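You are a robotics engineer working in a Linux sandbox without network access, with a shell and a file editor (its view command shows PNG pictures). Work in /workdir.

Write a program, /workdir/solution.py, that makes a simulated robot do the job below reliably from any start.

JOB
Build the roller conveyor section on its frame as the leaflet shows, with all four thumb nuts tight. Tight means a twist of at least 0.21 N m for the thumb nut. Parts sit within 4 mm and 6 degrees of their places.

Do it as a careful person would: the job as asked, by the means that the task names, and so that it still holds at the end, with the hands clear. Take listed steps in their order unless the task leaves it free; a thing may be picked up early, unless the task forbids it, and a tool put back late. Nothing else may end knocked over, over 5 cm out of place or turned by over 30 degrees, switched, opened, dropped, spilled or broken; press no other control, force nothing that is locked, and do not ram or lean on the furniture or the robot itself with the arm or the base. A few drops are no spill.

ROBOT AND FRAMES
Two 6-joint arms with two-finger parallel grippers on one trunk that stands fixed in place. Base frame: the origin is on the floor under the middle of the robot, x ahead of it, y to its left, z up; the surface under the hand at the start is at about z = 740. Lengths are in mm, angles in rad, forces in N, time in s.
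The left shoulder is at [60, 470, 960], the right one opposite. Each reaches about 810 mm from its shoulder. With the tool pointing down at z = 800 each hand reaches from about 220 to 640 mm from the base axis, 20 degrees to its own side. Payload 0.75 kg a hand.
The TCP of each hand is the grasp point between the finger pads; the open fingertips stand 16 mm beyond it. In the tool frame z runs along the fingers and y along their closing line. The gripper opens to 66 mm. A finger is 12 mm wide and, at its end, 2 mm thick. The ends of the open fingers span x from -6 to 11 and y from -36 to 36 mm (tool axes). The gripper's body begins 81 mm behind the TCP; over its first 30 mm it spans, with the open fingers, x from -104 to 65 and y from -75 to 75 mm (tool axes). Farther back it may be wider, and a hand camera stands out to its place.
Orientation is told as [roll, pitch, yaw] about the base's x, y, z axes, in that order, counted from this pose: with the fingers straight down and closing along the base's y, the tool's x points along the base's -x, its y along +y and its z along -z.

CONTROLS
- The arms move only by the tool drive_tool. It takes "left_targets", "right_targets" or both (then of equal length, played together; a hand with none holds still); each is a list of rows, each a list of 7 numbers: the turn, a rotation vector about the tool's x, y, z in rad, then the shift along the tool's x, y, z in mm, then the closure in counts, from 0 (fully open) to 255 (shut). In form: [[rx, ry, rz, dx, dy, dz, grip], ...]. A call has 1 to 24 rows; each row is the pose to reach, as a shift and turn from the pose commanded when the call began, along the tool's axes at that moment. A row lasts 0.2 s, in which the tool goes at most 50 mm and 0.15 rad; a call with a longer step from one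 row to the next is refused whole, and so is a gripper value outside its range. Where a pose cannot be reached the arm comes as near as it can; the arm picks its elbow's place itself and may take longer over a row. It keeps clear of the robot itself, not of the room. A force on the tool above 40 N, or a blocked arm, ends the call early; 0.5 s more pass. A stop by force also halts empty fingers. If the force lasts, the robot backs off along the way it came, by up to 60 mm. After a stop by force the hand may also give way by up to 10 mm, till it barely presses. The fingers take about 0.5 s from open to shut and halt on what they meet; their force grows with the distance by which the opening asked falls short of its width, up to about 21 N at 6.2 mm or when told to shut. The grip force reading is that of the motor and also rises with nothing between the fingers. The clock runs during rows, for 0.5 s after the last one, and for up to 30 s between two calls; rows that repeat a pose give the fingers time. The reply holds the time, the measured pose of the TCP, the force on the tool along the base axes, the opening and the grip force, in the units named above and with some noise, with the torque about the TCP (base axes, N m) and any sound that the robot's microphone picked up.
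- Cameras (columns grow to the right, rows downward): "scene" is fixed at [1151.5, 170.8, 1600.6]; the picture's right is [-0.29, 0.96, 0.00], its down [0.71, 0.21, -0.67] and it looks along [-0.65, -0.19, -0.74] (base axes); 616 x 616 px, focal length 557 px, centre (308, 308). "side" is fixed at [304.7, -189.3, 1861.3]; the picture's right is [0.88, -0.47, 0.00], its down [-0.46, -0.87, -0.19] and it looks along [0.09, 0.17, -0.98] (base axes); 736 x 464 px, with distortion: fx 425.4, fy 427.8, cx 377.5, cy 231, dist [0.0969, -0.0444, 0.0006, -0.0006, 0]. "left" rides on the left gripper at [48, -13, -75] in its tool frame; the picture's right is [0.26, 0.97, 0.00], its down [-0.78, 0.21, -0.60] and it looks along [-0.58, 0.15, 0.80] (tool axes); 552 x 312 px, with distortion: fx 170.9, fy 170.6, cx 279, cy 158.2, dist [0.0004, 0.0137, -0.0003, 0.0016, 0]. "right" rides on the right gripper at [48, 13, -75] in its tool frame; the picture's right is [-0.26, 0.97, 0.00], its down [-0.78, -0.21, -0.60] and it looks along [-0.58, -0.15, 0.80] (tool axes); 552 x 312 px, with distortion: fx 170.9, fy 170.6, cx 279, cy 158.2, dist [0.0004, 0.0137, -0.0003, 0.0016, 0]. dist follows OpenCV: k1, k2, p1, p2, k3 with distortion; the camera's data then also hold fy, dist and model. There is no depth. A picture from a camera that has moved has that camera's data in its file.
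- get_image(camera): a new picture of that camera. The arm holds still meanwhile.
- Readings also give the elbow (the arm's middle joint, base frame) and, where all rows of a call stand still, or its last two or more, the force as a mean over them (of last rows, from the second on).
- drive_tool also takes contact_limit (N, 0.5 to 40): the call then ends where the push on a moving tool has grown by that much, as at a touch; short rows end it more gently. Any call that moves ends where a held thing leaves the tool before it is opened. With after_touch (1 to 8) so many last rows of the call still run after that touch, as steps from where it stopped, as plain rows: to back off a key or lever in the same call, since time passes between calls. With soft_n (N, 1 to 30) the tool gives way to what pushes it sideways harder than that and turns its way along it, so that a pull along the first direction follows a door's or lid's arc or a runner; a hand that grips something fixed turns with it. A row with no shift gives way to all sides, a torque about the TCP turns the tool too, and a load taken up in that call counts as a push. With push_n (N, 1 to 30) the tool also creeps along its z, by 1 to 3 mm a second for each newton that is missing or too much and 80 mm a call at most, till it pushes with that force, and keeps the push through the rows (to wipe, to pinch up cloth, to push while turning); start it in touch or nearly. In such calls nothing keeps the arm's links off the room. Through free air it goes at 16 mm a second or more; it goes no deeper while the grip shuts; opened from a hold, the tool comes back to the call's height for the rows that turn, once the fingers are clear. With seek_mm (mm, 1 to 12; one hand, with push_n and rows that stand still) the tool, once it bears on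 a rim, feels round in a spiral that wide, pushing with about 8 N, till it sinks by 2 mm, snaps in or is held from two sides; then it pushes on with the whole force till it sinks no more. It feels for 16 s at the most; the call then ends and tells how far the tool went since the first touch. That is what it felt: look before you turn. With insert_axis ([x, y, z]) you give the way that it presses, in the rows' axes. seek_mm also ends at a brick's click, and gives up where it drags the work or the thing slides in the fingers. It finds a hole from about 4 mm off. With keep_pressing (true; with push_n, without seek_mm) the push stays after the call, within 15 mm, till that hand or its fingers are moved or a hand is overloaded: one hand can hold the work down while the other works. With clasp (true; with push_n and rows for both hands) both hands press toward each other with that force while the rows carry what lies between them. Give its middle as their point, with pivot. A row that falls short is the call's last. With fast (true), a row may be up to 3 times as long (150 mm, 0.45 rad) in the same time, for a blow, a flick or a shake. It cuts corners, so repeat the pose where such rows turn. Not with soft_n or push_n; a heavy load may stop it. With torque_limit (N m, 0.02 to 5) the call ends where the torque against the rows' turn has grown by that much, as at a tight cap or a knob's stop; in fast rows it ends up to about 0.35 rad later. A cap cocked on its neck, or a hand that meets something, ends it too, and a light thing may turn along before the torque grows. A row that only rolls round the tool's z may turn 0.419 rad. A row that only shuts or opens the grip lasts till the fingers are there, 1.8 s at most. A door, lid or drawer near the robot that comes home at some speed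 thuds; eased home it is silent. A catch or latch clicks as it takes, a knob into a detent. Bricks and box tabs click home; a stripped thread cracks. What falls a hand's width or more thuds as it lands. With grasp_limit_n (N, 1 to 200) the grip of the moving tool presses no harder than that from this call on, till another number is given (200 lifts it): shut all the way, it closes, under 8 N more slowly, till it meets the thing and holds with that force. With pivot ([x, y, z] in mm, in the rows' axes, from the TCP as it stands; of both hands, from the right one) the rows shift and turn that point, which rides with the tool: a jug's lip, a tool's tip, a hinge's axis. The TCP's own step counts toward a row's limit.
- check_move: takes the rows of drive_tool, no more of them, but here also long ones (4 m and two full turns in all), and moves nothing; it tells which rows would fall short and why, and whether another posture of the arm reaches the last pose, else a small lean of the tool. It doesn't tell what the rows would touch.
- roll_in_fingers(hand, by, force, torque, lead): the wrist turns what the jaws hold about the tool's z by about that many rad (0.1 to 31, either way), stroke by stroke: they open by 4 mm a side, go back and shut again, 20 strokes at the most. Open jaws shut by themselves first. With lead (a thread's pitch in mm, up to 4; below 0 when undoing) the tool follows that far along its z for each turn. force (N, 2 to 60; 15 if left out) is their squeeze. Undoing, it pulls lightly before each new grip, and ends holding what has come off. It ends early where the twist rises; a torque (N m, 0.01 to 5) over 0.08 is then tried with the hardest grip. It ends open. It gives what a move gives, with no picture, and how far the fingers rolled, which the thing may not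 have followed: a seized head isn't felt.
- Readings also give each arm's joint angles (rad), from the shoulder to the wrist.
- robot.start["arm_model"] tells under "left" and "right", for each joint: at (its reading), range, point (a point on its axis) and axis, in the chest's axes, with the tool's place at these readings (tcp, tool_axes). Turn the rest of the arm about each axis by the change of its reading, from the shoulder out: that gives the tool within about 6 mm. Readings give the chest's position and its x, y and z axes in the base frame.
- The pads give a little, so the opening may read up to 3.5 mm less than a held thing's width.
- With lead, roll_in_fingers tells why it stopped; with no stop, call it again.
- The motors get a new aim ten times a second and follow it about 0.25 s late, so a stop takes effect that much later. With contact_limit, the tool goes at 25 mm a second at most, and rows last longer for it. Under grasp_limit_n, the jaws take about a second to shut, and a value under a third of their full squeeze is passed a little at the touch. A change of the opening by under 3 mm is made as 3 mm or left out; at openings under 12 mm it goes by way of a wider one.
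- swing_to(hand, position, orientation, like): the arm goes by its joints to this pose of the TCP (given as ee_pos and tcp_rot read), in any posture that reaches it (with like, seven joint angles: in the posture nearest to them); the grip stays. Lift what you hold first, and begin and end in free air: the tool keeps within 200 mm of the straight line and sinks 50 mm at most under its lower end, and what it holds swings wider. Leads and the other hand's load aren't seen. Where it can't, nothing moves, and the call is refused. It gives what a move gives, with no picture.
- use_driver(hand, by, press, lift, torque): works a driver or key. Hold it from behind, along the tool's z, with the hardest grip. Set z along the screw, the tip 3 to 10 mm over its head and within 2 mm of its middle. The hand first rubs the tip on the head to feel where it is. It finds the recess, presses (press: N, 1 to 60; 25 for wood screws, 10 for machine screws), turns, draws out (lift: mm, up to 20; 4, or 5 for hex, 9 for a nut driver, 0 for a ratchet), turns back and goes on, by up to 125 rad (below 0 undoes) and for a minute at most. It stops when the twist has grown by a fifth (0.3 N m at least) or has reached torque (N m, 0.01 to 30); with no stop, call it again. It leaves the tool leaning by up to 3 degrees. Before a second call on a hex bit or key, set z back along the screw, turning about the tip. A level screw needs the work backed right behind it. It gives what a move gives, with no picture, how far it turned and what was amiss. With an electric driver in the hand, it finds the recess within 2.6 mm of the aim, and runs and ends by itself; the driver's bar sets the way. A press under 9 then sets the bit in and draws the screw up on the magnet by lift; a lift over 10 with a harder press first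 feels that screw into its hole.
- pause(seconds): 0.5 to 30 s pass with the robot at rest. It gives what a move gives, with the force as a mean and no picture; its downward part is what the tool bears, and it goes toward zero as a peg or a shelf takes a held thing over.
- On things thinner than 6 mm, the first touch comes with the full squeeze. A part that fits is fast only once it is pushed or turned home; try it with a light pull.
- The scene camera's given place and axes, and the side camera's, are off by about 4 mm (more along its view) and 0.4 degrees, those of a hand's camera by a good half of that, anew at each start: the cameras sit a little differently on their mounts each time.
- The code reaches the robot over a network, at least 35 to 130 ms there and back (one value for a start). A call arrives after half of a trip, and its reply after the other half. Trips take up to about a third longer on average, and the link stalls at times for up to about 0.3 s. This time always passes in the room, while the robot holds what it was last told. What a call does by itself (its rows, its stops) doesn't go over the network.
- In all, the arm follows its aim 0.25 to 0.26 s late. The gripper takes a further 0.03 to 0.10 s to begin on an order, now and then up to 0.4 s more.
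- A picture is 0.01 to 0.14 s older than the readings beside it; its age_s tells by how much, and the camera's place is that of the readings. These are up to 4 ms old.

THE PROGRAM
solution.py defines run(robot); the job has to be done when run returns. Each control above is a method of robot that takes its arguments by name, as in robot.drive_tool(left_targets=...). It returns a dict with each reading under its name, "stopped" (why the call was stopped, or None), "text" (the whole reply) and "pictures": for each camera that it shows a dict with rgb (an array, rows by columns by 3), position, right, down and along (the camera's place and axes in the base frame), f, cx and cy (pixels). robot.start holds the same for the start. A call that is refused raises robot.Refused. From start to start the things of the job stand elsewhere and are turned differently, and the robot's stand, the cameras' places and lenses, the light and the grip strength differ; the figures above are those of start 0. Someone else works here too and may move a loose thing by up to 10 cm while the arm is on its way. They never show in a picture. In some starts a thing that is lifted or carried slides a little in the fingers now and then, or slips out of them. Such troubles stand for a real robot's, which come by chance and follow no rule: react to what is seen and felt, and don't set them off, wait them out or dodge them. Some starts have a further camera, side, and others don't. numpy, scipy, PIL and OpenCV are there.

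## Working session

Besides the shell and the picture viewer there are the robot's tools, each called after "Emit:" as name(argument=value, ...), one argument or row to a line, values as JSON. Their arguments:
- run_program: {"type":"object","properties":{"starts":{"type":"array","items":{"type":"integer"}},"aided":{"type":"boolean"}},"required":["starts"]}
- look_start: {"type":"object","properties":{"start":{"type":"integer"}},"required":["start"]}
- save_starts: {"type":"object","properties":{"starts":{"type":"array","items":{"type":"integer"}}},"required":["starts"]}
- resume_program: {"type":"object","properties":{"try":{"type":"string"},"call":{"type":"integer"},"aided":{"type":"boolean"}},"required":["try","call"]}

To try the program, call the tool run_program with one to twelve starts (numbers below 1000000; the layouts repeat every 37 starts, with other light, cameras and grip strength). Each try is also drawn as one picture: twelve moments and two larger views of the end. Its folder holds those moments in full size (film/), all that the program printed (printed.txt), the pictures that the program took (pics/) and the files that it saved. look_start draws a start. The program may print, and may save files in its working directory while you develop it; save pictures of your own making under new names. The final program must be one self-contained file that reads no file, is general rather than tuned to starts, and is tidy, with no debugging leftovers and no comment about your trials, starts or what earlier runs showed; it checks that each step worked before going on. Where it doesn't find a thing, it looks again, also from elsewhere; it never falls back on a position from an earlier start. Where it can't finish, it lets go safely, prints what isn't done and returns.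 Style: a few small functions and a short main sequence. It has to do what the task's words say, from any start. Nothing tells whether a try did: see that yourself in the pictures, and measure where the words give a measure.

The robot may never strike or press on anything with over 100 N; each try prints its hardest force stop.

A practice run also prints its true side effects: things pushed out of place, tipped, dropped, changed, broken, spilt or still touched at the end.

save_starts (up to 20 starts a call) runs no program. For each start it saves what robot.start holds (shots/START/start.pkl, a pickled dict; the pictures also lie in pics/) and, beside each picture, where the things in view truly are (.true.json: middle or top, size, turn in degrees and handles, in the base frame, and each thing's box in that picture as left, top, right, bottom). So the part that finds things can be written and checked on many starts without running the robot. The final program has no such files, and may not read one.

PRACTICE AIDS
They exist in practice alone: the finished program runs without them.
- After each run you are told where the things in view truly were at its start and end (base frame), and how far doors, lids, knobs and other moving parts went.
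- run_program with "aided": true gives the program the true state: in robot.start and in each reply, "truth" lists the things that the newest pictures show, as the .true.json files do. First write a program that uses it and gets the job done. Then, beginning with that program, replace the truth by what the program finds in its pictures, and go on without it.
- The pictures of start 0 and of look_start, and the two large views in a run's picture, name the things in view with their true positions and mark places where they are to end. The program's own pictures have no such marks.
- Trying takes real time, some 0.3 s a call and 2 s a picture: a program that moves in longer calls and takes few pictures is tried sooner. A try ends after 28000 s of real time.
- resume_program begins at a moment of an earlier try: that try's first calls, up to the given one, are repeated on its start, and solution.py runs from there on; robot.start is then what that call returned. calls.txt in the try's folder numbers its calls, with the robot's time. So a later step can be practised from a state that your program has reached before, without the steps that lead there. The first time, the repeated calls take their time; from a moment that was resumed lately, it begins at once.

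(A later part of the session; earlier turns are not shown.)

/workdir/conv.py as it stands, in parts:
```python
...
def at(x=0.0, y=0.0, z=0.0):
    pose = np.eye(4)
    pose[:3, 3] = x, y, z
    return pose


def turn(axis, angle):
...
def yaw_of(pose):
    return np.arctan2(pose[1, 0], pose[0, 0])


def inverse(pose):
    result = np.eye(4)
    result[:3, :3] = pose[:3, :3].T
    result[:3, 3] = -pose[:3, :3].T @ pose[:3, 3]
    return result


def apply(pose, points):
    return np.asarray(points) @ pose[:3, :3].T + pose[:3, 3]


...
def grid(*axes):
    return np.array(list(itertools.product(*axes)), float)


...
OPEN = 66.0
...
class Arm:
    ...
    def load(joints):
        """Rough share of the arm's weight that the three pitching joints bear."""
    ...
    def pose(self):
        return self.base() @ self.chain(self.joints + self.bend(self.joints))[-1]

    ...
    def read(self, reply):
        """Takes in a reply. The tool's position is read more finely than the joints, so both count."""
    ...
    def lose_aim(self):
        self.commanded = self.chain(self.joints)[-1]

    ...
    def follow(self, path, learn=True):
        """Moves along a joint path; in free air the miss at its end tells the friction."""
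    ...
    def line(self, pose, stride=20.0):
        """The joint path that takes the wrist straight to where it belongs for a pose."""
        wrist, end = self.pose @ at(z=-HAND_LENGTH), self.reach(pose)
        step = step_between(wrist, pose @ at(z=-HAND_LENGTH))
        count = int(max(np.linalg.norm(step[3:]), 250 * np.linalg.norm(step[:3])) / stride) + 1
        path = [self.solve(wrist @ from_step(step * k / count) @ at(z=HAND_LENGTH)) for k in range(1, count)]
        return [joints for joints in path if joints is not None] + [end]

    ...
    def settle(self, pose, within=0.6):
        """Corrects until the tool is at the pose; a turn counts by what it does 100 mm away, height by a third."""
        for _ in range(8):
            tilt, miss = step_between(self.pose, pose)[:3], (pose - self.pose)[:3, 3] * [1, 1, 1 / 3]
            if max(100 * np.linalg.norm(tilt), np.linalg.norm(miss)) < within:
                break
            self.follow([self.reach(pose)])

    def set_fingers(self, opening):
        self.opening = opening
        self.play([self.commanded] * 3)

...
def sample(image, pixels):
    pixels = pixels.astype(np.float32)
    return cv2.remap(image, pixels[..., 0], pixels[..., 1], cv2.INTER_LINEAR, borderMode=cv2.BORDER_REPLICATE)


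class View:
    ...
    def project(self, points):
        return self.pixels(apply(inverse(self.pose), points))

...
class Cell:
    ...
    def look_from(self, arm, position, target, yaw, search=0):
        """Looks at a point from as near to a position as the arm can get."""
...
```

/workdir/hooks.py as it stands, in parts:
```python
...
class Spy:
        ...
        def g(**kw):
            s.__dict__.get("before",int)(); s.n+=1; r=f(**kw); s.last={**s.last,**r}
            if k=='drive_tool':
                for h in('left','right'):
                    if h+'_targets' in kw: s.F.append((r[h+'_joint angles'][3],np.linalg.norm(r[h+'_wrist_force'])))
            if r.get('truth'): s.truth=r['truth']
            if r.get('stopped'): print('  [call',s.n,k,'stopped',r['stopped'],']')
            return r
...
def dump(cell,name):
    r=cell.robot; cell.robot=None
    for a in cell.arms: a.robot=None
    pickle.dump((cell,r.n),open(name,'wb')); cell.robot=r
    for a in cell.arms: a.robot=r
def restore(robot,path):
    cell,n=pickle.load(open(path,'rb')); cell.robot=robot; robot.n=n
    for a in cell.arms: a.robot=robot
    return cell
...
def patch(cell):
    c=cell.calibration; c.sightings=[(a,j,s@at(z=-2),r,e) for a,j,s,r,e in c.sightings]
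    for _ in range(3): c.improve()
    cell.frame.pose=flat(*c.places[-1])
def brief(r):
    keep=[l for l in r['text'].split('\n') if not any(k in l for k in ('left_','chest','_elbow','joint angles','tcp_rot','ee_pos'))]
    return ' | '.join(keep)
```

Emit:
resume_program(
  try="runs/024_start4",
  call=473,
  aided=true,
)

```text
start 4: the program ran to its end; ended at 950 s after 36 calls; force stops 0; side effects: lane bar0 is still touched; picture: runs/030_start4/film.png
truly, at the start (base frame, mm): steel roller middle [443.0, 245.0, 761.0], turned 0.0 degrees; steel roller middle [551.0, 245.0, 761.0], turned 180.0 degrees; steel roller middle [599.0, 245.0, 761.0], turned 0.0 degrees; brake roller middle [495.0, 245.0, 761.0], turned 0.0 degrees; steel roller middle [703.0, 245.0, 761.0], turned 0.0 degrees; brake roller middle [651.0, 245.0, 761.0], turned 0.0 degrees; end stop middle [620.0, -415.0, 789.0], turned -90.0 degrees; guide bar middle [590.0, -257.0, 748.0], turned 1.0 degrees; guide bar middle [639.0, -369.0, 748.0], turned -3.0 degrees; thumb nut middle [429.0, -57.0, 748.0], turned 66.0 degrees; thumb nut middle [412.0, 32.0, 748.0], turned 92.0 degrees; thumb nut middle [394.0, 102.0, 748.0], turned 81.0 degrees; thumb nut middle [407.0, -186.0, 748.0], turned -11.0 degrees; conveyor frame middle [600.0, -50.0, 777.0], turned -90.0 degrees
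truly, at the end (base frame, mm): steel roller middle [439.0, -90.0, 780.0], turned -90.0 degrees; steel roller middle [438.0, 9.0, 780.0], turned -90.0 degrees; steel roller middle [438.0, 60.0, 780.0], turned -90.0 degrees; brake roller middle [439.0, -141.0, 780.0], turned 90.0 degrees; steel roller middle [444.0, 109.0, 792.0], turned -69.0 degrees; brake roller middle [437.0, -41.0, 780.0], turned 90.0 degrees; end stop middle [439.0, -177.0, 791.0], turned -90.0 degrees; guide bar middle [351.0, -26.0, 796.0], turned -90.0 degrees; guide bar middle [639.0, -369.0, 748.0], turned -3.0 degrees; thumb nut middle [350.0, -136.0, 819.0], turned -100.0 degrees; thumb nut middle [430.0, 388.0, 748.0], turned 108.0 degrees; thumb nut middle [440.0, 477.0, 748.0], turned 126.0 degrees; thumb nut middle [441.0, -442.0, 748.0], turned -55.0 degrees; conveyor frame middle [439.0, -26.0, 777.0], turned -90.0 degrees
   held 486 q 0.47 [-0.    0.    0.   -0.26 -0.08 -0.86] 28.5
   line [ 0.7  24.27]
   held 489 q 0.53 [-0.    0.    0.    0.35 -0.09 -0.44] 28.5
   line [ 0.49 16.32]
lined [ 0.49 -0.04 16.3 ] [-0.02  0.07] [350.0, -137.0, 831.0] 97.0 0 [439.0, -25.0, 777.0] -90.0 810.3 [-7.5, -8.6, -0.1] [0.26, -0.14, 0.01]
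[ 0.88  0.47  1.67 -0.05  0.99 -0.72] [ 0.31 -0.17 13.6 ]
down 12 [-0.17 -0.39 13.02] [-0.22 -0.18] [350.0, -137.0, 827.0] 97.0 0 [439.0, -25.0, 777.0] -90.0 811.9 [1.9, 1.5, 3.6] [-0.22, 0.2, 0.01]
down 9 [ 0.14  0.69 10.31] [-0.07 -0.02] [350.0, -136.0, 824.0] 97.0 0 [439.0, -25.0, 777.0] -90.0 813.5 [-4.7, -6.5, 1.4] [-0.04, 0.06, -0.03]
down 6 [0.28 0.56 7.79] [ 0.06 -0.33] [350.0, -136.0, 822.0] 96.0 0 [439.0, -25.0, 777.0] -90.0 815.1 [0.9, 3.1, 4.9] [-0.27, 0.2, -0.01]
down 3 [-0.27  0.75  6.02] [ 0.07 -0.19] [350.0, -136.0, 820.0] 98.0 0 [439.0, -26.0, 777.0] -90.0 816.7 [-0.5, -1.3, 8.6] [-0.15, 0.43, -0.07]
500
clock: 879.1 | right_wrist_force: [-0.6, 3.3, 0.2] | right_mean force: [0.08, 4.67, 0.95] | right_moment: [-0.08, 0.11, 0.14] | right_gripper_width: 65.5 | right_gripper_force: 0.0 | fingers rolled: 3.56 | strokes: 5
rolled [ -0.93   2.36 -12.02] [2.65 0.27] [350.0, -136.0, 819.0] -100.0 0 [439.0, -26.0, 777.0] -90.0 879.1 [-0.6, 3.3, 0.2] [-0.08, 0.11, 0.14]
  [call 502 roll_in_fingers stopped the grip shut on nothing ]
clock: 949.4 | right_wrist_force: [3.4, 5.0, 6.0] | right_mean force: [3.06, 4.12, 5.89] | right_moment: [-0.23, 0.27, 0.09] | right_gripper_width: 31.5 | right_gripper_force: 14.8 | fingers rolled: 0.035 | strokes: 2 | stopped: the grip shut on nothing
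rolled [ -0.09   5.95 -10.37] [3.35 0.21] [350.0, -136.0, 819.0] -100.0 0 [439.0, -26.0, 777.0] -90.0 949.4 [3.4, 5.0, 6.0] [-0.23, 0.27, 0.09]
502
```

```bash
cd /workdir; tail -6 runs/030_start4/calls.txt; cat > exp1.py <<'EOF'
from hooks import *
def run(robot):
    robot=Spy(robot); cell=restore(robot,'/workdir/runs/030_start4/s.pkl'); L,R=cell.arms; arm=R; part=arm.held; grip=arm.grip; seat=at(-89,-110,72.5)
    def show(tag):
        T=robot.r.get_image(camera='scene')['truth']
        b=min([t for t in T if 'nut' in t['name']]+[dict(centre=[0,0,0],yaw=0,tilt=0)],key=lambda t:np.linalg.norm(np.array(t['centre'])-part.place)); f=[t for t in T if 'frame' in t['name']][0]
        P=inverse(cell.frame.pose@at(*seat[:3,3]))@arm.pose@grip
        print(tag,P[:3,3],b['centre'],b['yaw'],b['tilt'],f['centre'][:2],f['yaw'],'q6 %.2f'%arm.joints[5],robot.last['right_wrist_force'],robot.last['right_moment'][2],arm.width,robot.last.get('sound',''))
    def roll(angle,stride=0.4,**o):
        n=int(abs(angle)/stride)+1; c=255*(1-arm.opening/OPEN)
        r=robot.drive_tool(right_targets=[[0,0,angle*(k+1)/n,0,0,0,c] for k in range(n)],**o); arm.read(r); arm.commanded=arm.commanded@turn(2,angle)
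        if r['stopped']: arm.lose_aim()
        return r
    h=7.5
    for k in range(9):
        q=arm.joints[5]; r=roll(2.75-q,torque_limit=0.15); show('turned'); h-=(arm.joints[5]-q)/2/np.pi*1.25
        if r['stopped']: break
        arm.follow([arm.joints],learn=False); arm.set_fingers(38); roll(-2.75-arm.joints[5])
        P=cell.frame.pose@at(*seat[:3,3])@at(z=h); P=P@turn(2,yaw_of(inverse(P)@arm.pose@grip))@inverse(grip); arm.settle(P,0.8); arm.set_fingers(0)
    print(brief(r)); dump(cell,'s.pkl'); print(robot.n)
    arm.set_fingers(38); roll(-1); arm.set_fingers(0)
    for k in range(14): r=roll(0.03); show('creep')
    print(brief(r))
EOF
```

```text
504 816.7 s drive_tool
505 816.8 s get_image
506 879.1 s roll_in_fingers
507 879.2 s get_image
508 949.4 s roll_in_fingers
509 949.5 s get_image
```

Emit:
resume_program(
  try="runs/030_start4",
  call=505,
  aided=true,
)

```text
start 4: the program ran to its end; ended at 931 s after 92 calls; force stops 0; side effects: lane nut0 is still touched; picture: runs/031_start4/film.png
truly, at the start (base frame, mm): steel roller middle [443.0, 245.0, 761.0], turned 0.0 degrees; steel roller middle [551.0, 245.0, 761.0], turned 180.0 degrees; steel roller middle [599.0, 245.0, 761.0], turned 0.0 degrees; brake roller middle [495.0, 245.0, 761.0], turned 0.0 degrees; steel roller middle [703.0, 245.0, 761.0], turned 0.0 degrees; brake roller middle [651.0, 245.0, 761.0], turned 0.0 degrees; end stop middle [620.0, -415.0, 789.0], turned -90.0 degrees; guide bar middle [590.0, -257.0, 748.0], turned 1.0 degrees; guide bar middle [639.0, -369.0, 748.0], turned -3.0 degrees; thumb nut middle [429.0, -57.0, 748.0], turned 66.0 degrees; thumb nut middle [412.0, 32.0, 748.0], turned 92.0 degrees; thumb nut middle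 [394.0, 102.0, 748.0], turned 81.0 degrees; thumb nut middle [407.0, -186.0, 748.0], turned -11.0 degrees; conveyor frame middle [600.0, -50.0, 777.0], turned -90.0 degrees
truly, at the end (base frame, mm): steel roller middle [438.0, -90.0, 780.0], turned -90.0 degrees; steel roller middle [438.0, 9.0, 780.0], turned -90.0 degrees; steel roller middle [438.0, 60.0, 780.0], turned -90.0 degrees; brake roller middle [437.0, -140.0, 780.0], turned 90.0 degrees; steel roller middle [444.0, 109.0, 792.0], turned -69.0 degrees; brake roller middle [436.0, -41.0, 780.0], turned 90.0 degrees; end stop middle [438.0, -178.0, 791.0], turned -91.0 degrees; guide bar middle [349.0, -26.0, 796.0], turned -90.0 degrees; guide bar middle [639.0, -369.0, 748.0], turned -3.0 degrees; thumb nut middle [349.0, -135.0, 812.0], turned 75.0 degrees; thumb nut middle [430.0, 388.0, 748.0], turned 108.0 degrees; thumb nut middle [440.0, 477.0, 748.0], turned 126.0 degrees; thumb nut middle [441.0, -442.0, 748.0], turned -55.0 degrees; conveyor frame middle [438.0, -26.0, 777.0], turned -90.0 degrees
0.05  0.49] [349.0, -135.0, 813.0] 178.0 0 [438.0, -26.0] -90.0 q6 2.74 [5.5, 7.2, -6.4] 0.04 28.1 
  [call 553 drive_tool stopped stopped in row 6 (right hand): the torque grew by the amount asked; the commanded pose is now the measured one ]
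turned [-1.04 -0.95  0.29] [349.0, -135.0, 812.0] 95.0 0 [438.0, -26.0] -90.0 q6 -1.09 [0.9, 1.4, -0.6] -0.16 28.1 
clock: 913.2 | right_wrist_force: [0.9, 1.4, -0.6] | right_moment: [-0.03, 0.21, -0.16] | right_gripper_width: 28.1 | right_gripper_force: 31.7 | right joints allow a turn about the tool's z of: [4.189, -1.92] | stopped in row 6 (right hand): the torque grew by the amount asked; the commanded pose is now the measured one
553
creep [-0.94 -0.32  0.07] [349.0, -135.0, 812.0] 95.0 0 [438.0, -26.0] -90.0 q6 -2.10 [2.1, 1.8, 1.8] 0.11 28.1 
creep [-0.92 -0.25  0.06] [349.0, -135.0, 812.0] 93.0 0 [438.0, -26.0] -90.0 q6 -2.06 [1.6, 2.2, 0.2] 0.15 28.1 
creep [-1.01 -0.25  0.06] [349.0, -135.0, 812.0] 92.0 0 [438.0, -26.0] -90.0 q6 -2.04 [-3.3, -3.4, 1.0] 0.28 28.1 
creep [-1.05 -0.28  0.09] [349.0, -135.0, 812.0] 90.0 0 [438.0, -26.0] -90.0 q6 -2.01 [-3.6, -4.2, -0.5] 0.28 28.1 
creep [-0.94 -0.31  0.09] [349.0, -135.0, 812.0] 89.0 0 [438.0, -26.0] -90.0 q6 -1.98 [-2.1, -2.6, 0.5] 0.22 28.1 
creep [-0.94 -0.33  0.03] [349.0, -135.0, 812.0] 87.0 0 [438.0, -26.0] -90.0 q6 -1.95 [0.9, 2.3, -0.8] 0.24 28.1 
creep [-1.01 -0.3   0.03] [349.0, -135.0, 812.0] 85.0 0 [438.0, -26.0] -90.0 q6 -1.93 [-3.9, -3.5, -0.1] 0.36 28.1 
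creep [-0.91 -0.3   0.04] [349.0, -135.0, 812.0] 84.0 0 [438.0, -26.0] -90.0 q6 -1.90 [-2.4, -1.3, 0.1] 0.38 28.1 
creep [-0.92 -0.31  0.04] [349.0, -135.0, 812.0] 82.0 0 [438.0, -26.0] -90.0 q6 -1.87 [-3.2, -4.3, 0.1] 0.42 28.1 
creep [-0.92 -0.4   0.04] [349.0, -135.0, 812.0] 80.0 0 [438.0, -26.0] -90.0 q6 -1.83 [1.1, -0.2, -0.1] 0.36 28.1 
creep [-1.02 -0.32  0.04] [349.0, -135.0, 812.0] 79.0 0 [438.0, -26.0] -90.0 q6 -1.81 [-2.9, -4.8, -0.2] 0.49 28.1 
creep [-0.95 -0.37  0.06] [349.0, -135.0, 812.0] 78.0 0 [438.0, -26.0] -90.0 q6 -1.79 [1.4, 1.7, -0.6] 0.45 28.1 
creep [-0.92 -0.34  0.05] [349.0, -135.0, 812.0] 76.0 0 [438.0, -26.0] -90.0 q6 -1.75 [1.6, 0.8, -0.3] 0.43 28.1 
creep [-0.94 -0.4   0.06] [349.0, -135.0, 812.0] 75.0 0 [438.0, -26.0] -90.0 q6 -1.73 [1.0, 1.3, 0.0] 0.58 28.1 
clock: 931.2 | right_wrist_force: [1.0, 1.3, 0.0] | right_moment: [-0.23, 0.01, 0.58] | right_gripper_width: 28.1 | right_gripper_force: 32.1 | right joints allow a turn about the tool's z of: [4.712, -1.222]
```

```bash
cd /workdir; cat $(ls -d runs/* | tail -1)/printed.txt | head -14 | cut -c1-400
```

```text
turned [-0.82 -1.8   4.95] [350.0, -135.0, 819.0] -99.0 0 [439.0, -26.0] -90.0 q6 2.73 [-1.7, -3.7, 15.6] 0.09 28.3 
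turned [-0.78  0.14  6.17] [350.0, -135.0, 818.0] -54.0 0 [439.0, -26.0] -90.0 q6 2.73 [4.5, 4.8, 5.2] 0.01 28.8 
turned [-0.43  0.49  5.51] [350.0, -135.0, 817.0] -8.0 0 [439.0, -26.0] -90.0 q6 2.73 [-3.7, -5.3, 0.5] 0.07 28.3 
turned [-0.8  -0.54  3.56] [350.0, -136.0, 816.0] 39.0 0 [439.0, -26.0] -90.0 q6 2.73 [5.2, 9.4, -3.1] 0.06 28.8 
turned [-0.37  0.18  1.98] [350.0, -136.0, 815.0] 85.0 0 [439.0, -26.0] -90.0 q6 2.75 [-1.9, -3.6, -0.7] 0.03 28.1 
turned [-0.45  0.18  1.58] [350.0, -136.0, 814.0] 132.0 0 [439.0, -26.0] -90.0 q6 2.73 [-1.0, -1.2, 1.0] 0.06 28.8 
turned [-1.63 -0.05  0.49] [349.0, -135.0, 813.0] 178.0 0 [438.0, -26.0] -90.0 q6 2.74 [5.5, 7.2, -6.4] 0.04 28.1 
  [call 553 drive_tool stopped stopped in row 6 (right hand): the torque grew by the amount asked; the commanded pose is now the measured one ]
turned [-1.04 -0.95  0.29] [349.0, -135.0, 812.0] 95.0 0 [438.0, -26.0] -90.0 q6 -1.09 [0.9, 1.4, -0.6] -0.16 28.1 
clock: 913.2 | right_wrist_force: [0.9, 1.4, -0.6] | right_moment: [-0.03, 0.21, -0.16] | right_gripper_width: 28.1 | right_gripper_force: 31.7 | right joints allow a turn about the tool's z of: [4.189, -1.92] | stopped in row 6 (right hand): the torque grew by the amount asked; the commanded pose is now the measured one
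553
creep [-0.94 -0.32  0.07] [349.0, -135.0, 812.0] 95.0 0 [438.0, -26.0] -90.0 q6 -2.10 [2.1, 1.8, 1.8] 0.11 28.1 
creep [-0.92 -0.25  0.06] [349.0, -135.0, 812.0] 93.0 0 [438.0, -26.0] -90.0 q6 -2.06 [1.6, 2.2, 0.2] 0.15 28.1 
creep [-1.01 -0.25  0.06] [349.0, -135.0, 812.0] 92.0 0 [438.0, -26.0] -90.0 q6 -2.04 [-3.3, -3.4, 1.0] 0.28 28.1 
```

```bash
cd /workdir; cat > exp1.py <<'EOF'
from hooks import *
def run(robot):
    robot=Spy(robot); cell=restore(robot,'/workdir/runs/021_start4/s277.pkl'); patch(cell); L,R=cell.arms; V=[]
    L.opening=R.opening=OPEN
    for arm,pos,tg,yaw in ((L,(560,250,930),(600,240,760),-1.57),(L,(470,260,940),(560,250,750),0),(R,(520,-400,930),(600,-410,750),0),(L,(330,330,880),(430,140,760),-1.2)):
        V.append(cell.look_from(arm,pos,np.array(tg),yaw))
    pickle.dump((V,[(p.name,p.pose) for p in cell.parts],cell.frame.pose),open('v.pkl','wb'))
EOF
cat > t.py <<'EOF'
import pickle,glob,numpy as np,cv2
from conv import *
V,P,F=pickle.load(open(sorted(glob.glob('runs/*'))[-1]+'/v.pkl','rb'))
def ortho(v,x0,x1,y0,y1,z,s):
    xs,ys=np.meshgrid(np.arange(x0,x1,1/s),np.arange(y1,y0,-1/s)); im=sample(v.rgb,v.project(np.dstack([xs,ys,xs*0+z]))).astype(np.uint8)[:,:,::-1].copy()
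    for x in range(x0,x1,20): cv2.line(im,(int((x-x0)*s),0),(int((x-x0)*s),8),(255,255,255)); cv2.putText(im,str(x),(int((x-x0)*s),20),0,.33,(255,255,255)) if x%40==0 else 0
    for y in range(y0,y1,20): cv2.line(im,(0,int((y1-y)*s)),(8,int((y1-y)*s)),(255,255,255)); cv2.putText(im,str(y),(10,int((y1-y)*s)),0,.33,(255,255,255))
    return im
a=ortho(V[1],400,760,140,340,745,2.2); b=ortho(V[2],440,800,-520,-320,748,2.2); c=ortho(V[0],400,760,140,340,776,2.2); d=cv2.resize(V[3].rgb.astype(np.uint8)[:,:,::-1],a.shape[1::-1])
cv2.imwrite('v/g.png',np.vstack([np.hstack([a,b]),np.hstack([c,d])]))
np.set_printoptions(linewidth=250)
for n,p in P:
    if 'roller' in n and p[1,3]>200:
        print(n,p[:3,3].round(1))
        for s in(-1,1):
            xs=s*np.arange(58,74.); print(s,sample(V[0].light,V[0].project(apply(p,grid(xs,[0],[15])))[None])[0,:,0].round().astype(int))
EOF
```

```text
(no output)
```

Emit:
resume_program(
  try="runs/021_start4",
  call=277,
)

```text
start 4: the program ran to its end; ended at 492 s after 11 calls; force stops 0; side effects: none; picture: runs/032_start4/film.png
truly, at the start (base frame, mm): steel roller middle [443.0, 245.0, 761.0], turned 0.0 degrees; steel roller middle [551.0, 245.0, 761.0], turned 180.0 degrees; steel roller middle [599.0, 245.0, 761.0], turned 0.0 degrees; brake roller middle [495.0, 245.0, 761.0], turned 0.0 degrees; steel roller middle [703.0, 245.0, 761.0], turned 0.0 degrees; brake roller middle [651.0, 245.0, 761.0], turned 0.0 degrees; end stop middle [620.0, -415.0, 789.0], turned -90.0 degrees; guide bar middle [590.0, -257.0, 748.0], turned 1.0 degrees; guide bar middle [639.0, -369.0, 748.0], turned -3.0 degrees; thumb nut middle [429.0, -57.0, 748.0], turned 66.0 degrees; thumb nut middle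 [412.0, 32.0, 748.0], turned 92.0 degrees; thumb nut middle [394.0, 102.0, 748.0], turned 81.0 degrees; thumb nut middle [407.0, -186.0, 748.0], turned -11.0 degrees; conveyor frame middle [600.0, -50.0, 777.0], turned -90.0 degrees
truly, at the end (base frame, mm): steel roller middle [439.0, -90.0, 780.0], turned -90.0 degrees; steel roller middle [438.0, 9.0, 780.0], turned -90.0 degrees; steel roller middle [438.0, 60.0, 780.0], turned -90.0 degrees; brake roller middle [495.0, 245.0, 761.0], turned 0.0 degrees; steel roller middle [703.0, 245.0, 761.0], turned 0.0 degrees; brake roller middle [651.0, 245.0, 761.0], turned 0.0 degrees; end stop middle [620.0, -415.0, 789.0], turned -90.0 degrees; guide bar middle [590.0, -257.0, 748.0], turned 1.0 degrees; guide bar middle [639.0, -369.0, 748.0], turned -3.0 degrees; thumb nut middle [412.0, -351.0, 748.0], turned 22.0 degrees; thumb nut middle [430.0, 388.0, 748.0], turned 108.0 degrees; thumb nut middle [440.0, 477.0, 748.0], turned 126.0 degrees; thumb nut middle [441.0, -442.0, 748.0], turned -55.0 degrees; conveyor frame middle [439.0, -25.0, 777.0], turned -90.0 degrees
```

```bash
cd /workdir; python3 t.py
```

```text
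brake roller [650.1 244.7 761. ]
-1 [201 202 200 194 184 167 146 118  88  68  55  48  46  47  42  37]
1 [179 178 178 179 179 177 176 171 153 115  67  32  13   8   7   6]
brake roller [495.  245.2 760.9]
-1 [6 6 6 6 6 6 6 6 6 6 6 6 6 6 6 6]
1 [182 185 183 182 182 182 182 182 182 181 181 181 181 181 181 181]
steel roller [703.3 244.6 761. ]
-1 [4 4 4 4 4 4 4 4 4 4 4 4 4 4 4 4]
1 [224 223 223 222 221 221 220 219 205 152  79  31  13   9   8   7]
```

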